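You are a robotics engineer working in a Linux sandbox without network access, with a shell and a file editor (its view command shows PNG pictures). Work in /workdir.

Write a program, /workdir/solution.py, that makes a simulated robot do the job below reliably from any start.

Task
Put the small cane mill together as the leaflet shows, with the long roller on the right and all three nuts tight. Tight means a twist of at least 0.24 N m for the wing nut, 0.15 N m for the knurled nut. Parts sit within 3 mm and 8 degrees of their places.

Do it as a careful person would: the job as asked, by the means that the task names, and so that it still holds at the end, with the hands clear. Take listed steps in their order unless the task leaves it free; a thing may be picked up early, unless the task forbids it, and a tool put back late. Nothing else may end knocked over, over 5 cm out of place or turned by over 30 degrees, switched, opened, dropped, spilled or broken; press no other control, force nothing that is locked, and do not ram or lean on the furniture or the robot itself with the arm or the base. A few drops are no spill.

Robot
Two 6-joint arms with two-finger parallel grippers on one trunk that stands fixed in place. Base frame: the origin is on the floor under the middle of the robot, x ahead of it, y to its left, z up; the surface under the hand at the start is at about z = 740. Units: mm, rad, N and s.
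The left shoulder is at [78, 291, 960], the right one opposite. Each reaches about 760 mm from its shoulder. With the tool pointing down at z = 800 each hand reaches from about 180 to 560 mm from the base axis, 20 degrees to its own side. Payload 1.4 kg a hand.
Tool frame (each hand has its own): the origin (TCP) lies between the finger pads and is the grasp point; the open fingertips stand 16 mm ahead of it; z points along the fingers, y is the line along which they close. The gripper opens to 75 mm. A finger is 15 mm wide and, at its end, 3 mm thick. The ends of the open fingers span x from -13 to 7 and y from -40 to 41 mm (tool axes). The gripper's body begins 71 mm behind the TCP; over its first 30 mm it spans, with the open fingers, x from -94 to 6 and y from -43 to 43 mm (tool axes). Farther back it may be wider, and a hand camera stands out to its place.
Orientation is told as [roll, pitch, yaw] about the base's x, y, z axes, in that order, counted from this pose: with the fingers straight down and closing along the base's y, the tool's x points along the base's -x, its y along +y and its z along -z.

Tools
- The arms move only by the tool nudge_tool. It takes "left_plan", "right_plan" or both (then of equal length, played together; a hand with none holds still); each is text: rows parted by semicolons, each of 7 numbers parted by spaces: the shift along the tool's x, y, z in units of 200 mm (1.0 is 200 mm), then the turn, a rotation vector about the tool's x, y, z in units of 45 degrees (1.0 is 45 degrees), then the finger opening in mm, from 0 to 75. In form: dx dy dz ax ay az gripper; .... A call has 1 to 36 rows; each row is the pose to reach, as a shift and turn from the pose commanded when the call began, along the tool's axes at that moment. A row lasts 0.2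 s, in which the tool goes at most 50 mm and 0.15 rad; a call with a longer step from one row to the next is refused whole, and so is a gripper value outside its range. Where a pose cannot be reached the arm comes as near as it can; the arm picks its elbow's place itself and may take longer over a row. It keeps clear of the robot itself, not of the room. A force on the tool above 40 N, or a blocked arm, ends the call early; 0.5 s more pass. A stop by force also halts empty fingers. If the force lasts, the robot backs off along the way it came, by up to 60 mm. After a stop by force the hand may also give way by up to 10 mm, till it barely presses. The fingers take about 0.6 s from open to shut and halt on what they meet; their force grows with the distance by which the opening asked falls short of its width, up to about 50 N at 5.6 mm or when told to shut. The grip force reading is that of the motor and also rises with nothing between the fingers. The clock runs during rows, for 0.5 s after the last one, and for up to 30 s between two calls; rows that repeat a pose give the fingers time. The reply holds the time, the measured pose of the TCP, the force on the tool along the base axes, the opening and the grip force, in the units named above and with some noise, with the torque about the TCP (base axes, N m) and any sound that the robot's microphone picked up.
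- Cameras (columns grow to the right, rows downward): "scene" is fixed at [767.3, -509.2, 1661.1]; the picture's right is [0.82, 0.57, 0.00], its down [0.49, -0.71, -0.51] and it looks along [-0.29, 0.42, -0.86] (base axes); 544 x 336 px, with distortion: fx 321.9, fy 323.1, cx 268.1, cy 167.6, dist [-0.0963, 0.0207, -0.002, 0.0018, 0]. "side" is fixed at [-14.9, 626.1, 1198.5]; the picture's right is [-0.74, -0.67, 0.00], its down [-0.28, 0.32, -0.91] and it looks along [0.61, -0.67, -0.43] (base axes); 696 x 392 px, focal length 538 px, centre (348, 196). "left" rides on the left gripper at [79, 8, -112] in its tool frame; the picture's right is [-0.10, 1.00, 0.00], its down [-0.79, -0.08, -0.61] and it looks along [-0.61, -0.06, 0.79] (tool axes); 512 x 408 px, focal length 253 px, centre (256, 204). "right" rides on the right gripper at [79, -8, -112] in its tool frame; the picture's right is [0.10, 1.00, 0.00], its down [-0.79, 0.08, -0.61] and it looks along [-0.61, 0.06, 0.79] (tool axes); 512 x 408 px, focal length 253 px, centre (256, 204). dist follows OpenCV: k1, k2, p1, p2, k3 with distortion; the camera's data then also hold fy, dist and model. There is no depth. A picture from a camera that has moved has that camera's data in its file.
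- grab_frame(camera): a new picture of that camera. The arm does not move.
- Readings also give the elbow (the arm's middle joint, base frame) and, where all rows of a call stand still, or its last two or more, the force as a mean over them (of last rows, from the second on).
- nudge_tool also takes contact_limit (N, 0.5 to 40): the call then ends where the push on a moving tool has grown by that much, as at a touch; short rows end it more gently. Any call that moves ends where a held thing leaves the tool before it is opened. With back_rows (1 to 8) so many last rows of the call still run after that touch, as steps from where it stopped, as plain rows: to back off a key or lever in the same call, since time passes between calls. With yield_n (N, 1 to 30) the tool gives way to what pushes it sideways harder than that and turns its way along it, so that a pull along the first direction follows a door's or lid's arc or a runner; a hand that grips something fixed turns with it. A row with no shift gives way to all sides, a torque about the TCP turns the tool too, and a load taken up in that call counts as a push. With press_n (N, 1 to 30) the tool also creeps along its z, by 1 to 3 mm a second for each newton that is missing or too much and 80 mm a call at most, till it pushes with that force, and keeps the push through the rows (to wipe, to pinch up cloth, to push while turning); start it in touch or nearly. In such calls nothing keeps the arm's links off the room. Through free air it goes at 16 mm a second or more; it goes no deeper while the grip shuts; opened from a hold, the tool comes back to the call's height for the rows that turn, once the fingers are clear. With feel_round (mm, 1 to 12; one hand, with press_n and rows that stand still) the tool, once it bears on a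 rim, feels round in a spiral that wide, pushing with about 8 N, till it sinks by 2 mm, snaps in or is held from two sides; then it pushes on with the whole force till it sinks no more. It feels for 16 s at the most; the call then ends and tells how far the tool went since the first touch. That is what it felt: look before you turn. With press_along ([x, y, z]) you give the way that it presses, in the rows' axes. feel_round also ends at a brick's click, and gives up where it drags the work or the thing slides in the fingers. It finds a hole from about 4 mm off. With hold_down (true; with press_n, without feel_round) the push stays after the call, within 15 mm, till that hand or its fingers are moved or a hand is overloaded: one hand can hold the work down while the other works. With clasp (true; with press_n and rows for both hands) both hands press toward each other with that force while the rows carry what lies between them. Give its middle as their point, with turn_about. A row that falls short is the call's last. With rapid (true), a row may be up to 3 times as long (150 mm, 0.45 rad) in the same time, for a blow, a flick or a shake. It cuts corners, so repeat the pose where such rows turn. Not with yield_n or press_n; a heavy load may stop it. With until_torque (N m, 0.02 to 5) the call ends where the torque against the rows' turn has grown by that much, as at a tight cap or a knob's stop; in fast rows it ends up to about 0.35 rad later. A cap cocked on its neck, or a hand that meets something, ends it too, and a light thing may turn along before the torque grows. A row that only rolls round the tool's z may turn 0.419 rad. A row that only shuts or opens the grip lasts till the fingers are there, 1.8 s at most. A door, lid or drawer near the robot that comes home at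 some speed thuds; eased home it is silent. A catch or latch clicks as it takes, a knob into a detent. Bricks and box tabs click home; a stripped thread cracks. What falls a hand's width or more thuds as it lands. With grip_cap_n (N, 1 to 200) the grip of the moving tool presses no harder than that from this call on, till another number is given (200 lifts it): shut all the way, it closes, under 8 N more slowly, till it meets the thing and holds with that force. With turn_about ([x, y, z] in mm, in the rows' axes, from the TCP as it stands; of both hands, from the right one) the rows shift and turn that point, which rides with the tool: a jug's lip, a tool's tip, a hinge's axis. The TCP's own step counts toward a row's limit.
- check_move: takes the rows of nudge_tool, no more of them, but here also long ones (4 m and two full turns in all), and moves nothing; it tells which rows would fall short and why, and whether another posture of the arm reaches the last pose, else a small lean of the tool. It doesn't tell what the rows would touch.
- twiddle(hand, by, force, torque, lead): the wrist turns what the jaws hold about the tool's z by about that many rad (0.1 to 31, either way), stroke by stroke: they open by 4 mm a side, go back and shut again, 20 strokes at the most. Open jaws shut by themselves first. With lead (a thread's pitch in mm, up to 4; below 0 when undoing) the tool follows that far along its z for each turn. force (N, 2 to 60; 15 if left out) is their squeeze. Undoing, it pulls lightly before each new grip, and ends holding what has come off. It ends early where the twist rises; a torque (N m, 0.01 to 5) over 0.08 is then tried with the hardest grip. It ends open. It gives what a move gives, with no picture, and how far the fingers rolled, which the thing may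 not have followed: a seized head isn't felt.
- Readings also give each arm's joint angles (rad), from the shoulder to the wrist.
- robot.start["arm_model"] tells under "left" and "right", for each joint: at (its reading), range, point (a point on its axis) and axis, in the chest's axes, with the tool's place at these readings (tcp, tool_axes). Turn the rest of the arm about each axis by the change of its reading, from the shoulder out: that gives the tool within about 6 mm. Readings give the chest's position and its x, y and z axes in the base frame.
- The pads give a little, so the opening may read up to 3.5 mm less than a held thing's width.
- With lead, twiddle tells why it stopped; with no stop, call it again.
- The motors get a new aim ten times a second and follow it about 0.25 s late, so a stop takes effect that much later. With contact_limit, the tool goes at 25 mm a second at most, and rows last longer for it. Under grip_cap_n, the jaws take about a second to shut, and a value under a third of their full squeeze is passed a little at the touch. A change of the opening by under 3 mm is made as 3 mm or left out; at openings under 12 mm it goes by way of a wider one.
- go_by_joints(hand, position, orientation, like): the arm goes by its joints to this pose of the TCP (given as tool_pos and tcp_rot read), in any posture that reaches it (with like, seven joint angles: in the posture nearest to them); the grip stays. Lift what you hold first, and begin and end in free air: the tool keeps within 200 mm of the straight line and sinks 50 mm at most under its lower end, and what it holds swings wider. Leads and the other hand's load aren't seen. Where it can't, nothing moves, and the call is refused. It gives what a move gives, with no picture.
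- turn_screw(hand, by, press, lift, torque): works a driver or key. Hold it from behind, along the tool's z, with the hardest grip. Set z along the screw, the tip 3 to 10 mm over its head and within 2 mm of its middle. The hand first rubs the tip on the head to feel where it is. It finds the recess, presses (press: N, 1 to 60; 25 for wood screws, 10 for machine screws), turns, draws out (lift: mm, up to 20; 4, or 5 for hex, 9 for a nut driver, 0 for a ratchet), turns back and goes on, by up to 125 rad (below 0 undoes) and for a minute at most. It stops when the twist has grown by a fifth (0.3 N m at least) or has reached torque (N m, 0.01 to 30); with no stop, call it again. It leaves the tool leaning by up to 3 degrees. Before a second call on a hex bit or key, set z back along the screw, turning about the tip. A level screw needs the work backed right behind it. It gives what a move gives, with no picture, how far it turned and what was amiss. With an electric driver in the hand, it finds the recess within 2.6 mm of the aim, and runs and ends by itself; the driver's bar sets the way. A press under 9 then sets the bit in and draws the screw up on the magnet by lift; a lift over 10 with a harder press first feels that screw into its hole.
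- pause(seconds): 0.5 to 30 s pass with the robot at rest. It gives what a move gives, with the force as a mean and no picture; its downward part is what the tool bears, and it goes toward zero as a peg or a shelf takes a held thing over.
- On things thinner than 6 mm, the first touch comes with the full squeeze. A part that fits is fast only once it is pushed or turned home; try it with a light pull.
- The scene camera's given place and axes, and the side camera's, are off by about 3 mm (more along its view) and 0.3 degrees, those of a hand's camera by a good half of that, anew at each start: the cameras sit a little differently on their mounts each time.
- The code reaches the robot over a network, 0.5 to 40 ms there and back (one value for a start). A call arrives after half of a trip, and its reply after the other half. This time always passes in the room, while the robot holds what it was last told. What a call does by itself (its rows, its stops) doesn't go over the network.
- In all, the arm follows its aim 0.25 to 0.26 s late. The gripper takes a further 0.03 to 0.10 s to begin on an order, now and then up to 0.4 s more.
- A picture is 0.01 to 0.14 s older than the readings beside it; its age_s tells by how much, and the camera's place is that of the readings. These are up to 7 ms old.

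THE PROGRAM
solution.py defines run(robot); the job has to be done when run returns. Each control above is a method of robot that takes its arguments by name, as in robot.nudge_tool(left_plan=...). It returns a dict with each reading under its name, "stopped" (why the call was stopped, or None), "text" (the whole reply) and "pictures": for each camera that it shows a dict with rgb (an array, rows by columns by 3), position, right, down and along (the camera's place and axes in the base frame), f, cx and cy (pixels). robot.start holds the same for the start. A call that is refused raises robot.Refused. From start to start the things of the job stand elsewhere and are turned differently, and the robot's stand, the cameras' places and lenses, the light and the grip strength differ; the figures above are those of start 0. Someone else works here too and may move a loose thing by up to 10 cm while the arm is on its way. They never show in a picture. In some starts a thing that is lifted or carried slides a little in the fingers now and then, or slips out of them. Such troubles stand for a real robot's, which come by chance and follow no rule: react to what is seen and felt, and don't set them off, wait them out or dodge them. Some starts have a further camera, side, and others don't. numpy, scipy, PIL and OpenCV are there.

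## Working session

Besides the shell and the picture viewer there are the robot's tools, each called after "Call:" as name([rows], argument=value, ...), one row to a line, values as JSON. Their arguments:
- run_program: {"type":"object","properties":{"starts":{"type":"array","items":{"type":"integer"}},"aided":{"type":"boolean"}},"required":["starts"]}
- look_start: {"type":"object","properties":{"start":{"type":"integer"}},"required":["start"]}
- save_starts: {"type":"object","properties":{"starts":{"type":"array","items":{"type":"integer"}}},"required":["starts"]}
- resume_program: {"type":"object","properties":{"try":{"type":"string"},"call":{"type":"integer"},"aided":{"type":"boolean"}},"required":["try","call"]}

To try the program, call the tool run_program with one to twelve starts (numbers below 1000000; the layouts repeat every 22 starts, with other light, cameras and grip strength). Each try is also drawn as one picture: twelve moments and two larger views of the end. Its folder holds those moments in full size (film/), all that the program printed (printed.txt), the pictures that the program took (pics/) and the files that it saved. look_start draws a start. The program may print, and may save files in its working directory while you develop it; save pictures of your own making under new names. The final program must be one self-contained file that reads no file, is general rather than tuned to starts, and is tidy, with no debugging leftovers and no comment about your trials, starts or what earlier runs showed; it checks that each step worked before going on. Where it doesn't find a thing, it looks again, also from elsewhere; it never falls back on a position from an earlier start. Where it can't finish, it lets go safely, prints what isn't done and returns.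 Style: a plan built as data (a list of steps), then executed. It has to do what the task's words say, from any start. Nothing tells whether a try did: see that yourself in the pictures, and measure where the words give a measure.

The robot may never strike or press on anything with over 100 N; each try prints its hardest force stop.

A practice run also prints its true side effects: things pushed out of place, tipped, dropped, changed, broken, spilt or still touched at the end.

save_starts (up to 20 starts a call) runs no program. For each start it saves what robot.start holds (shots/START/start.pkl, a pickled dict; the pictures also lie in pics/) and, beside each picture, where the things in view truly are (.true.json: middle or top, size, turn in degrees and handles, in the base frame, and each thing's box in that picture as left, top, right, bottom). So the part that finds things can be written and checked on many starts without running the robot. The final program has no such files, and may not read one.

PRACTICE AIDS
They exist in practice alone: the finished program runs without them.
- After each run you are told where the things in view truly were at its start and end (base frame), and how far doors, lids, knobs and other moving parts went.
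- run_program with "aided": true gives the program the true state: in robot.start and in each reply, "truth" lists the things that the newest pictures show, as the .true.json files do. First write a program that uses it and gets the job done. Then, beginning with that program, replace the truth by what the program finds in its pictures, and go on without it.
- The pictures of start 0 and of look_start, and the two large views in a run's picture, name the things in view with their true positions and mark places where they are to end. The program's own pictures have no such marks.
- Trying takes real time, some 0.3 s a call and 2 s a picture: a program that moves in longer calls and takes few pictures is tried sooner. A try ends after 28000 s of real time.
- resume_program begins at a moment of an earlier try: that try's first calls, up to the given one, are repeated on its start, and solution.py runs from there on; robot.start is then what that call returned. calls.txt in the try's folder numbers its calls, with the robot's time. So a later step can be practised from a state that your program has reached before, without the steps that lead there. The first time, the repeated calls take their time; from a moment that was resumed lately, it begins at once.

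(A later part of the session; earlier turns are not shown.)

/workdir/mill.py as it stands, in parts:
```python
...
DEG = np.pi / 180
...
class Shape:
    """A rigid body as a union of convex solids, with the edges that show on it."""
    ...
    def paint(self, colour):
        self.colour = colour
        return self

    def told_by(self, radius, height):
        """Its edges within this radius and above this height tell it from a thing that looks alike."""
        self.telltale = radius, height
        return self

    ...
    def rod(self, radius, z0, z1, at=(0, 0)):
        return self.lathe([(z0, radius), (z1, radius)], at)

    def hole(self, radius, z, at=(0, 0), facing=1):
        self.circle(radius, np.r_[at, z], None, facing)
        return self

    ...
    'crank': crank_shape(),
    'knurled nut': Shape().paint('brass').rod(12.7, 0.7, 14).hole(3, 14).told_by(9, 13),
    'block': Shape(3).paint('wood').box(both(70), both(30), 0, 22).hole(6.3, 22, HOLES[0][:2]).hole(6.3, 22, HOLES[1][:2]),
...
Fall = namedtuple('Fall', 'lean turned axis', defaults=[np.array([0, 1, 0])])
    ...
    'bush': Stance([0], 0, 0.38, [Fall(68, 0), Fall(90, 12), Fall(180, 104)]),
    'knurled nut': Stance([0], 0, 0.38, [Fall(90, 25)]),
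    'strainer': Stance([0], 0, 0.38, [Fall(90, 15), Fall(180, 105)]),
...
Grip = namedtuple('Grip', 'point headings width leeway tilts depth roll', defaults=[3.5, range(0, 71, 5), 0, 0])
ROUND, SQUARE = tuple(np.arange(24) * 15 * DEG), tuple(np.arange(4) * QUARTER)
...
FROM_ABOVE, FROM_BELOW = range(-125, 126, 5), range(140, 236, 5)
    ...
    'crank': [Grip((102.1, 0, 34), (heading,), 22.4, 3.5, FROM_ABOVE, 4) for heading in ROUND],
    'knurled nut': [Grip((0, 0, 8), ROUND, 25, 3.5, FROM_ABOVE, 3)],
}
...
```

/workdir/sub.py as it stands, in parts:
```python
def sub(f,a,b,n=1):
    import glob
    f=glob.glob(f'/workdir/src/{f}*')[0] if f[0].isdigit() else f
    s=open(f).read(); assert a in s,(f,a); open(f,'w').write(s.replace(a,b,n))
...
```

```bash
cd /workdir && cat src/85_fitting.py && cat src/90_nuts.py
```

```text
# ----------------------------------------------------------------------------------- fitting

# Where a part goes, in the mill's axes: its place, the height at which it first meets what takes
# it, the way to put it in, its yaw (None for any), the seat of the roller whose square it sits on,
# and for a nut the height at which it is tight.
Seat = namedtuple('Seat', 'kind place rim way yaw shaft tight', defaults=[None] * 3)
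SEATED = 1.6
PUSH = Grip((0, 0, 26), ROUND, 0)


class Insertion:
    """Brings a held thing to the entry of its seat in the base, with the other hand's camera watching from the side."""

    def __init__(self, world, arm, seat, goal, base):
        self.world, self.arm, self.seat, self.goal, self.base = world, arm, seat, goal, base
        self.thing, self.watcher = arm.held, None

    def target(self, height):
        return self.base.pose @ shifted(self.goal, (height - self.goal[2, 3]) * UP)

    def tool(self, height):
        return self.target(height) @ inverse(self.thing.local)

    def placing(self):
        return inverse(self.base.pose) @ self.thing.pose

    def height(self):
        return self.placing()[2, 3]

    def look(self, settled=True):
        check_held(self.world, self.arm, settled)
        if self.watcher:
            self.world.look(self.watcher, self.thing)

    def approach(self):
        """Arrives a little to one side where a neighbour stands close."""
        world, arm, rim, room = self.world, self.arm, self.seat.rim, Room(self.world, self.arm)
        aside = max(np.outer([0, -10, 10], self.base.pose[:3, 1]),
                    key=lambda step: min(room.gaps(shifted(self.tool(rim + 10), step))[0, -1], 7))
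        low = shifted(self.tool(rim + 10), aside)
        travel(world, arm, arm.true_pose(raised(arm, arm.posture(low), low[2, 3] + 16)))
        check_held(world, arm, False)
        arm.ease(shifted(self.tool(rim + 10), aside))
        if watch(world, arm.partner, self.target(rim)[:3, 3], rim + 10 - self.goal[2, 3]):
            self.watcher = arm.partner
        self.look()

    def miss(self):
        """By how much the thing would miss its entry if the shoulder alone lowered it."""
        off = self.thing.position - self.target(self.seat.rim)[:3, 3]
        return np.linalg.norm(off - off[2] * self.arm.swoop(self.thing.position)[0])

    def aim(self):
        """Comes down again and again until the arm happens to rest right over the entry."""
        for tolerance in np.linspace(0.55, 1.3, 12):
            self.arm.ease(shifted(self.tool(self.seat.rim), 4 * self.arm.swoop(self.thing.position)[0]))
            if self.miss() < tolerance + 0.2:
                self.look()
                if self.miss() < tolerance:
                    return

    def wiggle(self):
        """Presses lightly and works the thing to and fro."""
        centre = self.target(self.height())[:3, 3]
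        square = self.seat.shaft is not None
        poses = [shifted(swung(self.tool(self.height()), centre, square * 0.16 * np.sin(angle / 3)),
                         2.2 * np.sin(angle / 6) * rot_z(angle)[0]) for angle in np.linspace(0, 6 * np.pi, 31)]
        self.arm.drag(poses, 4)

    def sinks_to(self, height):
        """Goes straight down, with a wiggle where it catches; tells whether it got there."""
        start = self.height()
        self.arm.drag([self.tool(each) for each in np.linspace(start, height - 1.5, int(abs(start - height) / 3) + 3)])
        if self.height() > height + 3:
            self.wiggle()
        return self.height() < height + 3

    def enter(self, depth):
        self.arm.dip(max(2, self.height() - self.seat.rim + depth), self.thing.position)

    def push(self, force):
        """Pushes down and looks; the watching arm has to leave if it is in the way of that."""
        if self.arm.press(force, self.thing.position) == 'out of reach' and self.watcher:
            park(self.world, self.watcher)
            self.watcher = None
            self.arm.press(force, self.thing.position)
        self.look(False)

    def off_centre(self):
        return np.linalg.norm((self.placing() - self.goal)[:2, 3])

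    # The three ways to put a thing in; each tells whether it may now be let go.

    def lower(self):
        """All the way down, for what fits loosely."""
        rim, bottom = self.seat.rim, self.goal[2, 3]
        self.enter(6)
        if not all(map(self.sinks_to, np.linspace(rim, bottom, int((rim - bottom) / 13) + 2)[1:])):
            return False
        for force in (5, 10):
            self.push(force)
            if self.height() < bottom + SEATED and self.off_centre() < 3 and lean_of(self.placing()) < 6 * DEG:
                return True
        return False

    def press(self):
        """With a firm push, for what fits tightly."""
        self.enter(6)
        self.look()
        if self.off_centre() > 1.5:
            return False
        for force in (30, 36):
            self.push(force)
            if self.height() < self.goal[2, 3] + 1:
                break
        return self.height() < self.seat.rim - 4

    def land(self):
        """Upright and softly, with no push, for a roller: it would lever its bush askew or jump out of it."""
        bottom = self.goal[2, 3]
        self.enter(6)
        if not self.sinks_to(bottom + 6):
            return False
        self.look()
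        for depth in (1, 3):
            self.arm.drag([self.tool(each) for each in np.linspace(self.height(), bottom - depth, 8)])
            if self.height() < bottom + 1:
                break
        return self.height() < bottom + 3

    def run(self):
        self.approach()
        for _ in range(4):
            self.aim()
            if self.seat.way(self):
                return
            self.arm.relax()
            self.arm.lift(self.seat.rim + 12 - self.height())
            self.look(False)
        raise Trouble(f'the {self.thing.kind} does not go in')


def goals_for(world, seat):
    """The poses on the mill at which a part would sit right."""
    if seat.yaw is None:
        return [flat_pose(*seat.place, yaw) for yaw in yaws(seat.kind, 15 * DEG)]
    turn = wrap(yaw_of(world.on_mill(world.fitted[seat.shaft])) - seat.yaw, QUARTER) if seat.shaft else 0
    return [flat_pose(*seat.place, seat.yaw + turn)]


def put_in_seat(world, thing, lean):
    T = flat_pose(*thing.seat.place, yaw_of(world.on_mill(thing)))
    world.admit(thing, world.mill, T, [0.6, 0.6, 40 * lean, lean, max(lean, 0.1 * (thing.kind == 'crank')), 0.04])


def suppose_seated(world, thing):
    """Leaves it to the next review to tell whether the part is in its seat."""
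    put_in_seat(world, thing, 0.06)
    thing.misses = world.MISSING


def examine(world, arm, thing):
    """Finds out how a part that this hand has just left sits in its seat."""
    for lean in (0.035, 0.12):
        put_in_seat(world, thing, lean)
        if world.look(arm, thing) > STANCES[thing.kind].share:
            return parked(arm.partner) or world.look(arm.partner, thing)
        arm.lift(15)
    suppose_seated(world, thing)
    raise Trouble(f'the {thing.kind} does not show in its seat')


def wobble(world, thing):
    """How far a touch may make a fitted part lean; a roller stands loose until the plate holds it."""
    return 0.05 if 'roller' in thing.kind and not covered(world, thing.seat) else 0.004


def revisit(world, thing):
    """Looks at a fitted part from either side; it is lost if it is in plain view and does not show."""
    thing.misses, missed = 0, False
    for arm in world.arms:
        park(world, arm.partner)
        if overlook(world, arm, apply(thing.pose, thing.shape.heart), 0, 110):
            for settled in (True, False):
                share = world.look(arm, thing, settled)
                if share > 0.8 * STANCES[thing.kind].share:
                    return
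                missed = missed or share or thing.misses
                world.belief.loosen(thing.slot, np.array([0, 0, 0, 2, 2, 0]) * wobble(world, thing))
    if missed:
        print(f'  the {thing.kind} is not in its seat')
        world.lose(thing)


def covered(world, seat):
    """Tells whether another part lies over this seat."""
    axis = apply(world.mill.pose, [seat.place, seat.place + 500 * UP])
    above = [thing for other, thing in world.fitted.items() if other.place[2] > seat.place[2]]
    return any(thing.shape.hides(ends[:1], ends[1]) for thing in above for ends in [apply(inverse(thing.pose), axis)])


def review(world, everything=False):
    """Revisits the parts that the last pictures have missed, from the top down; mostly just those that lie open."""
    def doubtful():
        return [thing for seat, thing in world.fitted.items()
                if thing.misses >= world.MISSING and thing not in visited and (everything or not covered(world, seat))]

    visited = []
    while doubtful():
        visited.append(max(doubtful(), key=lambda thing: thing.seat.place[2]))
        revisit(world, visited[-1])
    if visited:
        clear_hands(world)


def fit_part(world, seat):
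    if seat not in world.fitted:
        if covered(world, seat):
            raise Trouble(f'another part lies over the seat of the {seat.kind}')
        arm, goal = fetch(world, seat.kind, goals_for(world, seat), max(40, seat.rim + 10 - seat.place[2]))
        thing = arm.held
        thing.seat = seat
        Insertion(world, arm, seat, goal, world.mill).run()
        for other in world.fitted.values():
            world.belief.loosen(other.slot, [0.2, 0.2, 0.1, *[wobble(world, other)] * 2, 0.03 * (other.kind != 'plate')])
        let_go(world, arm, world.mill, goal, [0.5] * 3 + [0.02] * 3)
        examine(world, arm, thing)
    highest = seat.rim if seat.way is Insertion.press else seat.place[2] + 4.5
    if not (seat.tight or seat.place[2]) - 4.5 < world.on_mill(world.fitted[seat])[2, 3] < highest:
        suppose_seated(world, world.fitted[seat])
        raise Trouble(f'the {seat.kind} does not sit at its height')


def push_home(world, seat):
    """Pushes a bush down with both fingertips if it stands proud or askew."""
    bush = world.fitted[seat]
    for force in (30, 36):
        T = world.on_mill(bush)
        if T[2, 3] + bush.shape.girth * lean_of(T) < seat.place[2] + 0.8:
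            return
        carry = plan_hold(place_of(world, bush, [PUSH]))
        reach(world, bush, carry, GAPE)
        carry.arm.dip(6, apply(carry.arm.pose, NIB))
        carry.arm.press(force, apply(carry.arm.pose, NIB))
        carry.arm.lift(22)
        examine(world, carry.arm, bush)
    if world.on_mill(bush)[2, 3] > seat.place[2] + 2.5:
        raise Trouble('the bush does not go home')


def straighten(world, seat):
    """Takes a leaning roller by its top and sets it upright, and its bush with it."""
    roller = world.fitted[seat]
    for limit in (1.8, 2.2, 2.6):
        if lean_of(world.on_mill(roller)) < limit * DEG:
            return
        carry = plan_hold(place_of(world, roller, GRIPS[seat.kind]))
        arm = carry.arm
        grasp(world, roller, carry)
        goal = world.mill.pose @ flat_pose(*seat.place, yaw_of(world.on_mill(roller))) @ inverse(roller.pose) @ arm.pose
        aim = goal
        for _ in range(3):
            arm.drag([between(arm.pose, aim, share) for share in np.linspace(0, 1, 5)], 12)
            miss = (goal[:3, 3] - arm.position) * [1, 1, 0]
            if np.linalg.norm(miss) < 1:
                break
            aim = shifted(aim, 0.7 * miss)
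        arm.release(carry.grip.width + GAPE)
        arm.lift(clearance(roller, carry.grip.point) + 4)
        watch(world, arm.partner, apply(roller.pose, roller.shape.centre))
        examine(world, arm, roller)


# -------------------------------------------------------------------------------------- nuts

PITCH = 1.25
FREE, SNUG = 0.3, 0.42
# How much farther the fingers may shut while they settle on a nut; the knurled one has flats.
SETTLING = {'wing nut': 1.5, 'knurled nut': 3}
CRANK_PLAY = [0.5, 0.5, 0.5, 0.02, 0.06, 0.12]


class Spanner:
    """Turns a nut with the fingers, stroke by stroke."""

    def __init__(self, world, seat):
        self.world, self.seat, self.nut, self.gape = world, seat, world.fitted[seat], NUT_GAPE[seat.kind]
        arms = [arm for arm in world.arms if arm is not world.steadying]
        self.arm, self.first, self.last, self.tilt = plan_sweep(world, seat, arms)
        self.start, self.firm = self.first, True

    def hold(self, heading, rise=0):
        return shifted(nut_hold(self.world, self.seat, heading, self.tilt), rise * UP)

    def look(self):
        self.world.belief.loosen(self.nut.slot, [0.1, 0.1, 0.6, 0.003, 0.003, 0])
        confirm(self.world, self.arm, self.nut, False)

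    def come(self):
        """Brings the open fingers over the nut."""
        park(self.world, self.arm.partner)
        travel(self.world, self.arm, self.hold(self.first, 42), self.gape)
        self.look()
        self.choose_start(True)
        self.arm.glide(self.hold(self.start, 18))

    def choose_start(self, square):
        """Where asked to, the fingers meet a wing nut squarely: at its hub or, less firmly, at the tips of its wings."""
        self.start, self.firm = self.first, True
        if square and self.nut.kind == 'wing nut':
            hub = self.first + 8 * DEG - (self.first + 14 * DEG - yaw_of(self.nut.pose)) % np.pi
            self.firm = hub > self.last + 25 * DEG
            self.start = min(self.first, hub if self.firm else hub + 102 * DEG)

    def back(self, snug=False):
        """Opens the fingers and turns them back round the nut; they would glance off a snug nut's wings if askew."""
        arm, heading = self.arm, heading_of(self.arm.pose)
        arm.release(self.gape)
        if snug:
            self.look()
        self.choose_start(snug)
        headings = np.linspace(heading, self.start, int(abs(self.start - heading) / 0.13) + 2)
        arm.follow([arm.posture(self.hold(each, 8)) for each in headings])

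    def take(self, look):
        """Shuts the fingers on the nut, at the beginning of a stroke."""
        for tolerance in (3, 3, 3.5, 4, 4, 4.5, 5):
            self.arm.ease(self.hold(self.start))
            if look:
                self.look()
            if np.linalg.norm(self.arm.position - self.hold(self.start)[:3, 3]) < tolerance:
                self.arm.send([self.arm.aim] * 2, 0)
                if self.arm.opening > 10:
                    return
                self.arm.set_grip(self.gape)
                look = True
        raise Trouble(f'the fingers miss the {self.nut.kind}')

    def turn(self, start, angles, **options):
        """Turns the nut from one angle to another, counted from this pose of the tool; tells whether it was stopped."""
        if self.world.steadying and self.world.steadying.opening < KNOB_GRIPS[0].width - 5:
            raise Trouble('the crank has slipped out of the fingers')
        before, centre = heading_of(self.arm.pose), apply(self.world.mill.pose, self.seat.place)
        steps = np.linspace(*angles, int(abs(angles[1] - angles[0]) / 0.13) + 2)
        stop = self.arm.drag([swung(start, centre, angle) for angle in steps], 2.5, **options)
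        turned = wrap(heading_of(self.arm.pose) - before)
        self.nut.local = self.nut.local @ flat_pose(z=PITCH * turned / (2 * np.pi), yaw=turned)
        return bool(stop)

    def runs_free(self):
        """One quick stroke; tells whether the nut still turned easily."""
        start = self.arm.pose
        return not self.turn(start, (0, self.last - heading_of(start)), until_torque=0.3) and self.arm.moment[2] < SNUG

    def draw_up(self, torque):
        """Turns on in small steps until the torque is reached or the stroke is over; returns the last torque felt.

        If the fingers begin to slide off, the nut counts as snug and no more.
        """
        start, width, felt = self.arm.pose, self.arm.opening, SNUG
        angles = np.arange(0, self.last - heading_of(start), -7 * DEG)
        for step in itertools.takewhile(lambda _: felt < torque, zip(angles, angles[1:])):
            if self.turn(start, step) or self.arm.opening < max(10, width - SETTLING[self.nut.kind]):
                return SNUG
            felt = self.arm.moment[2]
        return felt

    def leave(self):
        self.look()
        self.arm.lift(30)


def tighten(world, seat, torque):
    """Runs a nut down its thread and draws it up until the wrist reads this torque, and again in a new grip if that is firm."""
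    spanner, proofs = Spanner(world, seat), 0
    spanner.come()
    snug = world.on_mill(spanner.nut)[2, 3] < seat.tight + SEATED
    for stroke in range(int(70 / (spanner.first - spanner.last))):
        spanner.take(stroke % 5 == 0)
        if not snug and spanner.runs_free():
            proofs = 0
        else:
            felt = spanner.draw_up(torque)
            snug, proofs = felt > FREE or not snug, (proofs + (felt >= torque)) * (felt > FREE)
        spanner.back(snug)
        if proofs > spanner.firm:
            break
    else:
        raise Trouble(f'the {seat.kind} does not get tight')
    spanner.leave()
    if world.on_mill(spanner.nut)[2, 3] > seat.tight + SEATED:
        raise Trouble(f'the {seat.kind} is stuck above its seat')


def hold_crank(world, seat, nut_seat):
    """One hand takes the crank by its knob and holds it level, out of the way of the hand that turns the nut."""
    crank, sweep = world.fitted[seat], plan_sweep(world, nut_seat, world.arms)
    place = place_of(world, crank, KNOB_GRIPS)
    place.options = {hold: options for hold, options in place.options.items() if hold.arm is not sweep.arm}
    for room, share in itertools.product(place.rooms.values(), (0.2, 0.5, 0.8)):
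        heading = sweep.first + share * (sweep.last - sweep.first)
        room.reserve(sweep.arm, NUT_GAPE[nut_seat.kind], nut_hold(world, nut_seat, heading, sweep.tilt))
    carry = plan_hold(place)
    world.belief.loosen(crank.slot, CRANK_PLAY)
    grasp(world, crank, carry)
    world.steadying = carry.arm
    world.admit(crank, world.mill, flat_pose(*seat.place, seat.yaw), [1, 1, 1, 0.03, 0.03, 0.03])
    carry.arm.glide(tool_on(crank, carry), 3)


def free_crank(world):
    arm, world.steadying = world.steadying, None
    arm.release(KNOB_GRIPS[0].width + GAPE)
    arm.lift(48)
    park(world, arm)


def clamp_crank(world, seat, nut_seat, torque):
    hold_crank(world, seat, nut_seat)
    tighten(world, nut_seat, torque)
    free_crank(world)


def turn_crank(world, seat, nut_seat, yaw):
    """Turns the crank to this yaw by its nut, clockwise only, so that the nut stays tight."""
    crank, spanner = world.fitted[seat], Spanner(world, nut_seat)
    spanner.come()
    for _ in range(4):
        world.belief.loosen(crank.slot, CRANK_PLAY)
        confirm(world, spanner.arm, crank)
        angle = wrap(yaw - yaw_of(world.on_mill(crank)))
        if angle > -4 * DEG:
            break
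        spanner.take(True)
        before = heading_of(spanner.arm.pose)
        spanner.turn(spanner.arm.pose, (0, max(angle, spanner.last - before)))
        crank.local = crank.local @ flat_pose(yaw=wrap(heading_of(spanner.arm.pose) - before))
        spanner.back()
    spanner.leave()
```

```bash
cd /workdir && cat harness.py probe9.py probe10.py kn1.py lg.sh sub.py build.py
```

```text
from dev import *
import io,json,re,traceback,functools
LOG=None; R=None
def log(*a):
    global LOG
    if LOG is None: LOG=open('log.txt','a',buffering=1)
    print('#%d %.0fs'%(R.n,R.clock),*a,file=LOG)
class Spy:
    def __init__(s,r,n=0): s.r,s.n,s.start,s.Refused,s.truth,s.last,s.clock=r,n,r.start,r.Refused,r.start.get('truth'),None,0; s.wait=0; s.cpu=time.process_time(); s.worst=0
    def __getattr__(s,k):
        f=getattr(s.r,k)
        def g(**kw):
            s.n+=1; t=time.time(); c=time.process_time()-s.cpu
            if c>15: log('cpu gap %.0f'%c)
            try: r=f(**kw)
            except s.Refused as e: log('REFUSED',k,e); raise
            finally: s.wait+=time.time()-t; s.cpu=time.process_time()
            s.truth=r.get('truth') or s.truth
            if 'clock' in r: s.clock=r['clock']; s.last=r
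            if r.get('stopped'): log('STOPPED',r['stopped'])
            for key in r:
                if key not in KEYS and key!='taken' and 'joints allow' not in key and 'mean force' not in key and 'stops so far' not in key and 'every row' not in key and 'stopped in row' not in key: log('key',key,str(r[key])[:200])
            return r
        return g
KEYS={'clock','stopped','text','pictures','truth','chest position','chest axes'}|{a+'_'+b for a in('left','right') for b in('tool_pos','tcp_rot','force','moment','opening','finger_force','joint angles','elbow')}
class P(pickle.Pickler):
    def persistent_id(s,o):
        if isinstance(o,Spy): return 'robot'
        if isinstance(o,Shape): return next(k for k,v in SHAPES.items() if v is o)
def save(state,robot,tag=''):
    with open(f'state{robot.n}.pkl','wb') as f: P(f).dump(state)
    open('states.txt','a').write(f'{robot.n} {tag}\n')
def load(run,n,robot=None,start=None):
    class U(pickle.Unpickler):
        def persistent_load(s,k): return robot if k=='robot' else SHAPES[k]
    w,k=U(open(f'/workdir/runs/{int(run):03d}_start{start_no() if start is None else start}/state{n}.pkl','rb')).load()
    for t in w.things+w.lost+[w.mill,w.rest,w.block]+[p for a in w.arms for p in a.parts]:
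        t.__dict__.setdefault('misses',0); t.__dict__.setdefault('seat',None)
    for s,t in w.__dict__.pop('fitted',{}).items(): t.seat=s
    seats=[s.details[0] for s in PLAN if s.action is fit_part]
    for t in w.things+w.lost:
        if t.seat: t.seat=next(s for s in seats if s.kind==t.seat.kind and s.place[:2]==t.seat.place[:2])
    return w,k+(int(run)<=66 and k>=10)
def dump(w,p,arm,focus,shares):
    with open('looks.pkl','ab') as f: pickle.dump(dict(png=cv2.imencode('.jpg',p.rgb[:,:,::-1],[1,95,cv2.IMWRITE_JPEG_SAMPLING_FACTOR,cv2.IMWRITE_JPEG_SAMPLING_FACTOR_444])[1],lens=dict(f=p.focal,cx=p.middle[0]+.5,cy=p.middle[1]+.5),n=w.robot.n,side=arm.side,cam=p.camera.pose,shares=shares,truth=w.robot.truth if w.robot.start.get('truth') else None,focus=[(t.kind,t.pose) for t in focus],things=[(t.kind,t.pose) for t in w.things if t.kind[0]!='x'],hands=[(t.kind,t.pose) for a in w.arms for t in a.parts if not(t.kind=='camera' and a is arm)]),f)
def tru(w,t):
    c=[x for x in (w.robot.truth or []) if NAMES.get(x['name'])==t.kind.strip('_')]
    if not c: return ''
    x=min(c,key=lambda x:np.linalg.norm(true_pose(x)[1][:3,3]-t.position)); T=true_pose(x)[1]
    return '| err %s tilt %s yaw %s'%((t.position-T[:3,3]).round(1),x['tilt'],x['yaw'])
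def rel(w,t):
    T=w.on_mill(t); return '%s lean %.1f yaw %.0f'%(T[:3,3].round(1),lean_of(T)/DEG,yaw_of(T)/DEG)
S=dict(pic=None,fits=[],inlook=False)
def wrap_(owner,name):
    def deco(g):
        f=getattr(owner,name); h=lambda *a,**k: g(f,*a,**k); h.__name__=name; setattr(owner,name,h); return h
    return deco
@wrap_(World,'shoot')
def _(f,w,arm,but=None):
    S['fits']=[]; p=S['pic']=f(w,arm,but)
    if not S['inlook']: dump(w,p,arm,[],[]); log('shoot',arm.side,' '.join('%s %.2f'%(k[:4],v) for k,v in S['fits']))
    return p
@wrap_(World,'learn')
def _(f,w,p,t,fit):
    if fit: S['fits'].append((t.kind,fit.share))
    return f(w,p,t,fit)
@wrap_(World,'share_shown')
def _(f,w,p,t,fit):
    S['fit']=fit; return f(w,p,t,fit)
@wrap_(World,'look')
def _(f,w,arm,t,settled=True):
    S['inlook']=True
    try: r=f(w,arm,t,settled)
    finally: S['inlook']=False
    fit=S['fit']; dump(w,S['pic'],arm,[t],[fit and fit.share]); S['pic']=None
    log('look',arm.side[0],t.kind,'' if settled else 'uns','OK' if r else 'NO',fit and '%.2f/%d'%(fit.share,fit.count),'mill %.2f'%dict(S['fits']).get('mill',0),rel(w,t),tru(w,t))
    return r
@wrap_(World,'search')
def _(f,w,pics):
    before=list(w.lost); f(w,pics)
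    for t in before:
        if t not in w.lost: log('found',t.kind,apply(t.pose,t.shape.heart).round(0),'yaw %.0f lean %.0f dir %.0f'%(yaw_of(t.pose)/DEG,lean_of(t.pose)/DEG,np.arctan2(t.pose[1,2],t.pose[0,2])/DEG),true_err(t),tru(w,t))
    log('still lost',[t.kind for t in w.lost])
def true_err(t):
    c=[np.linalg.norm(T[:2,3]-t.position[:2]) for k,T in truth_of(start_no()) if k==t.kind]
    return 'off %.0f'%min(c)+(' WRONG' if min(c)>15 and R.n<60 else '')
def start_no(): return int(re.search(r'start(\d+)',os.getcwd()).group(1))
@wrap_(Arm,'ease')
def _(f,a,goal):
    f(a,goal); d=difference(pose(goal[:3,3]),pose(a.position,a.pose[:3,:3]@goal[:3,:3].T))
    log('ease',a.side[0],'miss',d[:3].round(1),(d[3:]/DEG).round(1),'trail',(a.trail*1e3).round(0),'w %.1f'%a.weight,'q3 %.2f'%a.q[2])
for name in ('dip','press','lift','set_grip','glide'):
    @wrap_(Arm,name)
    def _(f,a,*x,name=name,**k):
        z=a.position; r=f(a,*x,**k); log(name,a.side[0],'' if name=='glide' else '%.1f'%x[0],'moved',(a.position-z).round(1),'F',a.force,'open',a.opening); return r
@wrap_(Arm,'drag')
def _(f,a,*x,**k):
    z=a.position; h=heading_of(a.pose); r=f(a,*x,**k); log('drag',a.side[0],'moved',(a.position-z).round(1),'turn %.0f'%(wrap(heading_of(a.pose)-h)/DEG),'F',a.force,'M',a.moment,'open',a.opening); return r
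@wrap_(Insertion,'miss')
def _(f,i):
    r=f(i); log('miss %.2f'%r); return r
@wrap_(mill,'take')
def _(f,w,t,c):
    T=upright(t.pose)@c.tool; log('TAKE',t.kind,c.arm.side,'cost %.1f'%c.cost,'at',t.position.round(0),'head %.0f tilt %.0f'%(heading_of(T)/DEG,tilt_of(T)/DEG),'goal',c.goal[:3,3].round(0),'lean %.0f>%.0f'%(lean_of(t.pose)/DEG,lean_of(c.goal)/DEG),'tilt %.0f'%(tilt_of(c.goal@c.tool)/DEG),'width',c.grip.width); return f(w,t,c)
@wrap_(mill,'travel')
def _(f,w,a,goal,*x):
    t=time.process_time(); n=R.clock; f(w,a,goal,*x); log('travel',a.side[0],goal[:3,3].round(0),'miss',(a.position-goal[:3,3]).round(0),'cpu %.1f sim %.0f'%(time.process_time()-t,R.clock-n))
@wrap_(mill,'revisit')
def _(f,w,t):
    log('REVISIT',t.kind,t.misses); f(w,t); log('REVISITED',t.kind,'lost' if t in w.lost else 'kept')
@wrap_(mill,'attempt')
def _(f,w,action,*d):
    def g(w,*d):
        try: action(w,*d)
        except Trouble as e: log('TROUBLE',e,'@',' < '.join(x.name for x in traceback.extract_tb(e.__traceback__)[::-1] if 'mill.py' in x.filename)); raise
    return f(w,g,*d)
def go(robot,run=None,call=0,first=None,last=99,before=None,state=None):
    global R
    R=robot=Spy(robot,call); t0=time.time()
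    if run is None: w,k=World(robot,[s.details[0].kind for s in PLAN if s.action is fit_part]),0
    else: w,k=load(run,state or call,robot); w.robot=robot
    if before: first=before(w) or first
    k=k if first is None else first; tries=Counter()
    while k<min(last+1,len(PLAN)):
        step=PLAN[k]; log('=====',k,step.name); c,n=robot.clock,robot.n; tries[k]+=1
        if tries[k]>ATTEMPTS: print(k,'FAILED'); recover(w); break
        try: k2=mill.carry_out(w,k)
        except Exception: log(traceback.format_exc()); print(traceback.format_exc()[-900:]); return w
        if k2<=k or k in(11,15,19) or k2==len(PLAN): print(k,'>',k2,'#%d %.0fs'%(robot.n,robot.clock),end='; ')
        k=k2; save((w,k),robot,step.name)
    print('\nreal %.0f s, waited %.0f, cpu %.0f'%(time.time()-t0,robot.wait,time.process_time()))
    return w
import sys; sys.path.insert(0,'/workdir')
from harness import *
def sync(w):
    for a in w.arms: a.read(w.robot.start); a.grip=a.opening
    for a in w.arms: a.jump(a.q)
def run(robot):
    s=start_no()
    if s==49:
        def before(w):
            sync(w)
            for kind,seat,yaw in (('bush',LEFT_BUSH,0),('short roller',SHORT_ROLLER,60*DEG)):
                t=next(t for t in w.lost+w.things if t.kind==kind and t.parent is None); t.seat=seat
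                w.admit(t,w.mill,flat_pose(*seat.place,yaw),[0.6,0.6,0.5,0.05 if 'roller' in kind else .004,0.05 if 'roller' in kind else .004,0.04])
                t.misses=3*('roller' in kind)
            review(w)
            return 9
        go(robot,66,282,last=11,before=before)
    if s==44: go(robot,66,853)
import sys; sys.path.insert(0,'/workdir')
from harness import *
def run(robot):
    n=int([l for l in open('/workdir/runs/070_start50/states.txt') if 'left bush is home' in l][0].split()[0])
    go(robot,70,n,last=10)
from dev import *
import glob,json
def nut(r=7.5,h=4.0,R=12.7,top=14): return Shape().paint('brass').rod(r,0,h).rod(R,h,top).hole(3,top).hole(3,0,facing=-1).told_by(9,-1).finish()
OLD=SHAPES['knurled nut']
def load_looks():
    if os.path.exists('kn.pkl'): return pickle.load(open('kn.pkl','rb'))
    out=[]
    for f in sorted(glob.glob('runs/066_start4[5-8]/looks.pkl')+glob.glob('runs/070_*/looks.pkl')+glob.glob('runs/062_start4[23]/looks.pkl')):
        with open(f,'rb') as h:
            while True:
                try: e=pickle.load(h)
                except EOFError: break
                if e['focus'] and e['focus'][0][0]=='knurled nut' and e['shares'][0]: out.append(dict(e,run=f[5:16]))
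    pickle.dump(out,open('kn.pkl','wb')); return out
if __name__=='__main__':
    E=load_looks(); print(len(E))
    def cls(e):
        T=e['focus'][0][1]; M=dict(e['things'])['mill']; z=(inverse(M)@T)[2,3]
        return 'table' if z<5 else 'lifted' if z<100 else 'over' if z>171 else 'on'
    S=np.diag(np.square([.8,.8,.8,.01,.01,.01])); models={'old':OLD,'7.5/4':nut(),'7.5/3.5':nut(h=3.5),'7.5/4.5':nut(h=4.5),'7/4':nut(7),'8/4':nut(8)}
    res={}
    for e in E:
        p=pic_of(e); T=e['focus'][0][1]; scr=screens(e,T)
        for k,s in models.items():
            f=Fitter(p,s,scr).fit(T,S)
            if f: res.setdefault((cls(e),k),[]).append((f.share,f.count,f.telltale,(f.pose-T)[2,3],np.linalg.norm((f.pose-T)[:2,3])))
    for k,v in sorted(res.items()):
        v=np.array(v); print(k,len(v),'share %.2f min %.2f count %.0f tell %.2f dz %.2f+-%.2f dxy %.2f'%(v[:,0].mean(),v[:,0].min(),v[:,1].mean(),v[:,2].mean(),v[:,3].mean(),v[:,3].std(),v[:,4].mean()))
#!/bin/bash
# lg.sh RUN START from to
f=$(ls -d runs/$(printf %03d $1)_start$2)/log.txt
awk -v a=$3 -v b=$4 '{n=substr($1,2)+0; if(n>=a&&n<=b) print}' $f | grep -v "stops so far" | grep -v "${5:-zzzz}" | sed -e 's/  */ /g' -e 's/\[ /[/g' -e 's/\. / /g' -e 's/\.\]/]/g' | cut -c1-${W:-190}
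def sub(f,a,b,n=1):
    import glob
    f=glob.glob(f'/workdir/src/{f}*')[0] if f[0].isdigit() else f
    s=open(f).read(); assert a in s,(f,a); open(f,'w').write(s.replace(a,b,n))
def span(f,a,b,new):
    import glob
    f=glob.glob(f'/workdir/src/{f}*')[0] if f[0].isdigit() else f
    s=open(f).read(); i=s.index(a); j=s.index(b,i+1) if b else len(s); open(f,'w').write(s[:i]+new+s[j:])
import glob
open('/workdir/mill.py','w').write(''.join(open(f).read() for f in sorted(glob.glob('/workdir/src/*.py'))).rstrip()+'\n')
```

```bash
cd /workdir && python3 - <<'E'
from sub import *
sub('20',"""Shape().paint('brass').rod(12.7, 0.7, 14).hole(3, 14).told_by(9, 13),""","""Shape().paint('brass').rod(7.8, 0, 3.9).rod(12.7, 3.9, 14).hole(3, 14).hole(3, 0, facing=-1).told_by(9, -1),""")
sub('60',"[Fall(90, 25)]","[Fall(90, 25), Fall(180, 104)]")
sub('75',"'knurled nut': [Grip((0, 0, 8), ROUND, 25, 3.5, FROM_ABOVE, 3)],","'knurled nut': [Grip((0, 0, 9), ROUND, 25, 3.5, FROM_ABOVE, 3), Grip((0, 0, 9), ROUND, 25, 3.5, FROM_BELOW, 2)],")
sub('90',"angle > -4 * DEG","angle > -2 * DEG")
E
python3 build.py; cat dev.py | head -80; cat srch2.py; ls runs/072_start62 | head -20; grep -n "" runs/072_start62/calls.txt | sed -n '815,850p' | cut -c1-160; cat runs/072_start62/printed.txt
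```

```text
import os; os.environ['OPENBLAS_NUM_THREADS']='1'
import sys,pickle,time,copy; sys.path.insert(0,'/workdir')
import mill
from mill import *
from show import mont
np.set_printoptions(precision=2,suppress=True,linewidth=220)
NAMES={'brass bush':'bush','short roller':'short roller','long roller':'long roller','mill gear':'gear','bridge plate':'plate','mill crank':'crank','drain strainer':'strainer','wing nut':'wing nut','knurled nut':'knurled nut','bridge rest':'rest','drilled block':'block'}
def true_pose(t):
    k=NAMES.get(t['name']); T=flat_pose(*t['centre'][:2],t['foot_top_z'][0],t['yaw']*DEG)
    return k,(T@pose([-52,0,0]) if k=='crank' else T)
def overlay(w,pic,scale=2,things=None,box=None):
    im=cv2.resize((255*(pic.rgb[:,:,::-1]/255.)**.6).astype(np.uint8),None,fx=scale,fy=scale,interpolation=cv2.INTER_CUBIC)
    for t in things or w.things+pic.camera.parent.fingers:
        f=w.fitter(pic,t.shape,t); f.MOST=900; P=f.visible(t.pose)[0]
        for p in (pic.project(apply(t.pose,P))[0]+.5)*scale-.5: cv2.circle(im,(int(p[0]*16),int(p[1]*16)),int(min(16,5*scale)),(255,0,255),-1,cv2.LINE_AA,4)
    im=np.ascontiguousarray(im[::-1,::-1])
    return im if box is None else im[int(box[1]*scale):int(box[3]*scale),int(box[0]*scale):int(box[2]*scale)]
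class Fake:
    def __init__(s,start): s.start=start
def replay(w,e):
    a=getattr(w,e['side']); a.q,a.aim,a.opening=e['q'],e['aim'],e['opening']
    for f,s in zip(a.fingers,(-.5,.5)): f.local=pose((0,s*a.opening,0))
    a.catch_up(); return a,Picture(e['pic'],a.camera)
def truth_of(k):
    import json,glob
    return [true_pose(t) for t in json.load(open(f'/workdir/shots/{k%22}/pics/000_scene.true.json'))['things'] if t['name'] in NAMES]
def looks(run):
    import glob
    d=glob.glob(f'/workdir/runs/{int(run):03d}_*')[0]; L={}
    with open(d+'/looks.pkl','rb') as f:
        while True:
            try: e=pickle.load(f); L[e['n']]=e
            except EOFError: return L
class Cam: pass
def pic_of(e):
    c=Cam(); c.pose=e['cam']; return Picture(dict(rgb=cv2.imdecode(e['png'],1)[:,:,::-1],**e['lens']),c)
def screens(e,T): return [(SHAPES[a],b) for a,b in e['things']+e['hands'] if abs(b-T).max()>1e-6]
def draw(p,items,scr,s=4,centre=None,b=40,col=(255,0,255)):
    im=cv2.resize((255*(p.rgb[:,:,::-1]/255.)**.6).astype(np.uint8),None,fx=s,fy=s,interpolation=cv2.INTER_CUBIC)
    for k,T in items:
        f=Fitter(p,SHAPES[k],[x for x in scr if abs(x[1]-T).max()>1e-6]); f.MOST=700 if k=='mill' else 260
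        for x in (p.project(apply(T,f.visible(T)[0]))[0]+.5)*s-.5: cv2.circle(im,(int(x[0]*16),int(x[1]*16)),16,col,-1,cv2.LINE_AA,4)
    if centre is not None:
        u=np.clip(p.project(centre)[0],b,p.size-b); im=im[int((u[1]-b)*s):int((u[1]+b)*s),int((u[0]-b)*s):int((u[0]+b)*s)]
    return np.ascontiguousarray(im[::-1,::-1])
from srch import *
# run,start,looks,kind,true lean,true dir
C=[(57,4,[351,354,357],'short roller',95,127),(57,4,[376,379,382],'long roller',72,180),(57,4,[404,407,410],'strainer',180,0),(57,4,[416,419,422],'bush',68,69),(57,4,[425,428,431],'bush',180,0),(57,4,[439,442,445],'knurled nut',0,0),(57,4,[451,454,457],'wing nut',0,0),
(56,2,[357,360,363],'short roller',96,4),(56,2,[369,372,375],'long roller',90,104),(56,2,[397,400,403],'strainer',180,0),(56,2,[409,412,415],'bush',68,30),(56,2,[418,421,424],'bush',180,0),(56,2,[432,435,438],'knurled nut',0,0),(56,2,[444,447,450],'wing nut',0,0),(58,1,[345,348,351],'short roller',90,136),(58,1,[471,474,477],'strainer',90,171),(58,1,[457,460,463],'crank',0,0),(53,15,[25,28,31],'strainer',0,0)]
if __name__=='__main__':
  for r,s,ns,k,t,d in C:
    if sys.argv[1:] and k not in sys.argv[1:]: continue
    w,ps,es=world_of(r,s,ns,[],drop=[k]*(r==53)); t0=time.time(); o=finds(w,ps,k)
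    print(r,s,ns,k,t,d,'%.1fs'%(time.time()-t0)); show(o,k,4)
calls.txt
film
film.png
pics
printed.txt
solution.py
815:815 1557.2 s grab_frame
816:816 1558.4 s check_move
817:817 1559.7 s nudge_tool
818:818 1559.7 s grab_frame
819:819 1561.4 s nudge_tool
820:820 1564.3 s nudge_tool
821:821 1564.3 s grab_frame
822:822 1565.6 s nudge_tool
823:823 1565.6 s grab_frame
824:824 1568.7 s nudge_tool
825:825 1568.7 s grab_frame
826:826 1569.7 s check_move
827:827 1572.0 s nudge_tool
828:828 1572.7 s go_by_joints
829:829 1573.4 s go_by_joints
830:830 1575.2 s nudge_tool
831:831 1575.5 s check_move
832:832 1578.9 s nudge_tool
833:833 1579.6 s go_by_joints
834:834 1579.8 s check_move
835:835 1582.3 s nudge_tool
836:836 1582.3 s grab_frame
837:837 1582.9 s check_move
838:838 1584.6 s nudge_tool
839:839 1584.6 s grab_frame
840:840 1585.0 s check_move
841:841 1587.3 s nudge_tool
842:842 1587.3 s grab_frame
843:843 1587.8 s check_move
844:844 1590.2 s nudge_tool
845:845 1590.2 s grab_frame
846:846 1591.2 s check_move
847:847 1595.3 s nudge_tool
848:848 1595.3 s grab_frame
849:849 1596.1 s check_move
850:850 1600.0 s nudge_tool
find the mill and its parts
put the strainer into the spout
press in the left bush
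see that the left bush is home
press in the right bush
see that the right bush is home
stand the short roller on the left
see that the short roller is upright
stand the long roller on the right
see that the long roller is upright
see that the short roller is still upright
lay the bridge plate on
put the left wing nut on
tighten the left wing nut
put the right wing nut on
tighten the right wing nut
put the left gear on
put the right gear on
put the crank on
put the knurled nut on
  the right arm was stopped: stopped in row 6 (right hand): the held thing left the tool; the commanded pose is now the measured one
put the knurled nut on
  the fingers do not get to the knurled nut
put the knurled nut on
  the fingers do not get to the knurled nut
put the knurled nut on
hold the crank and tighten the knurled nut
turn the crank as the leaflet shows it
see that every part is still in its seat
take the hands away
The mill is put together.
```

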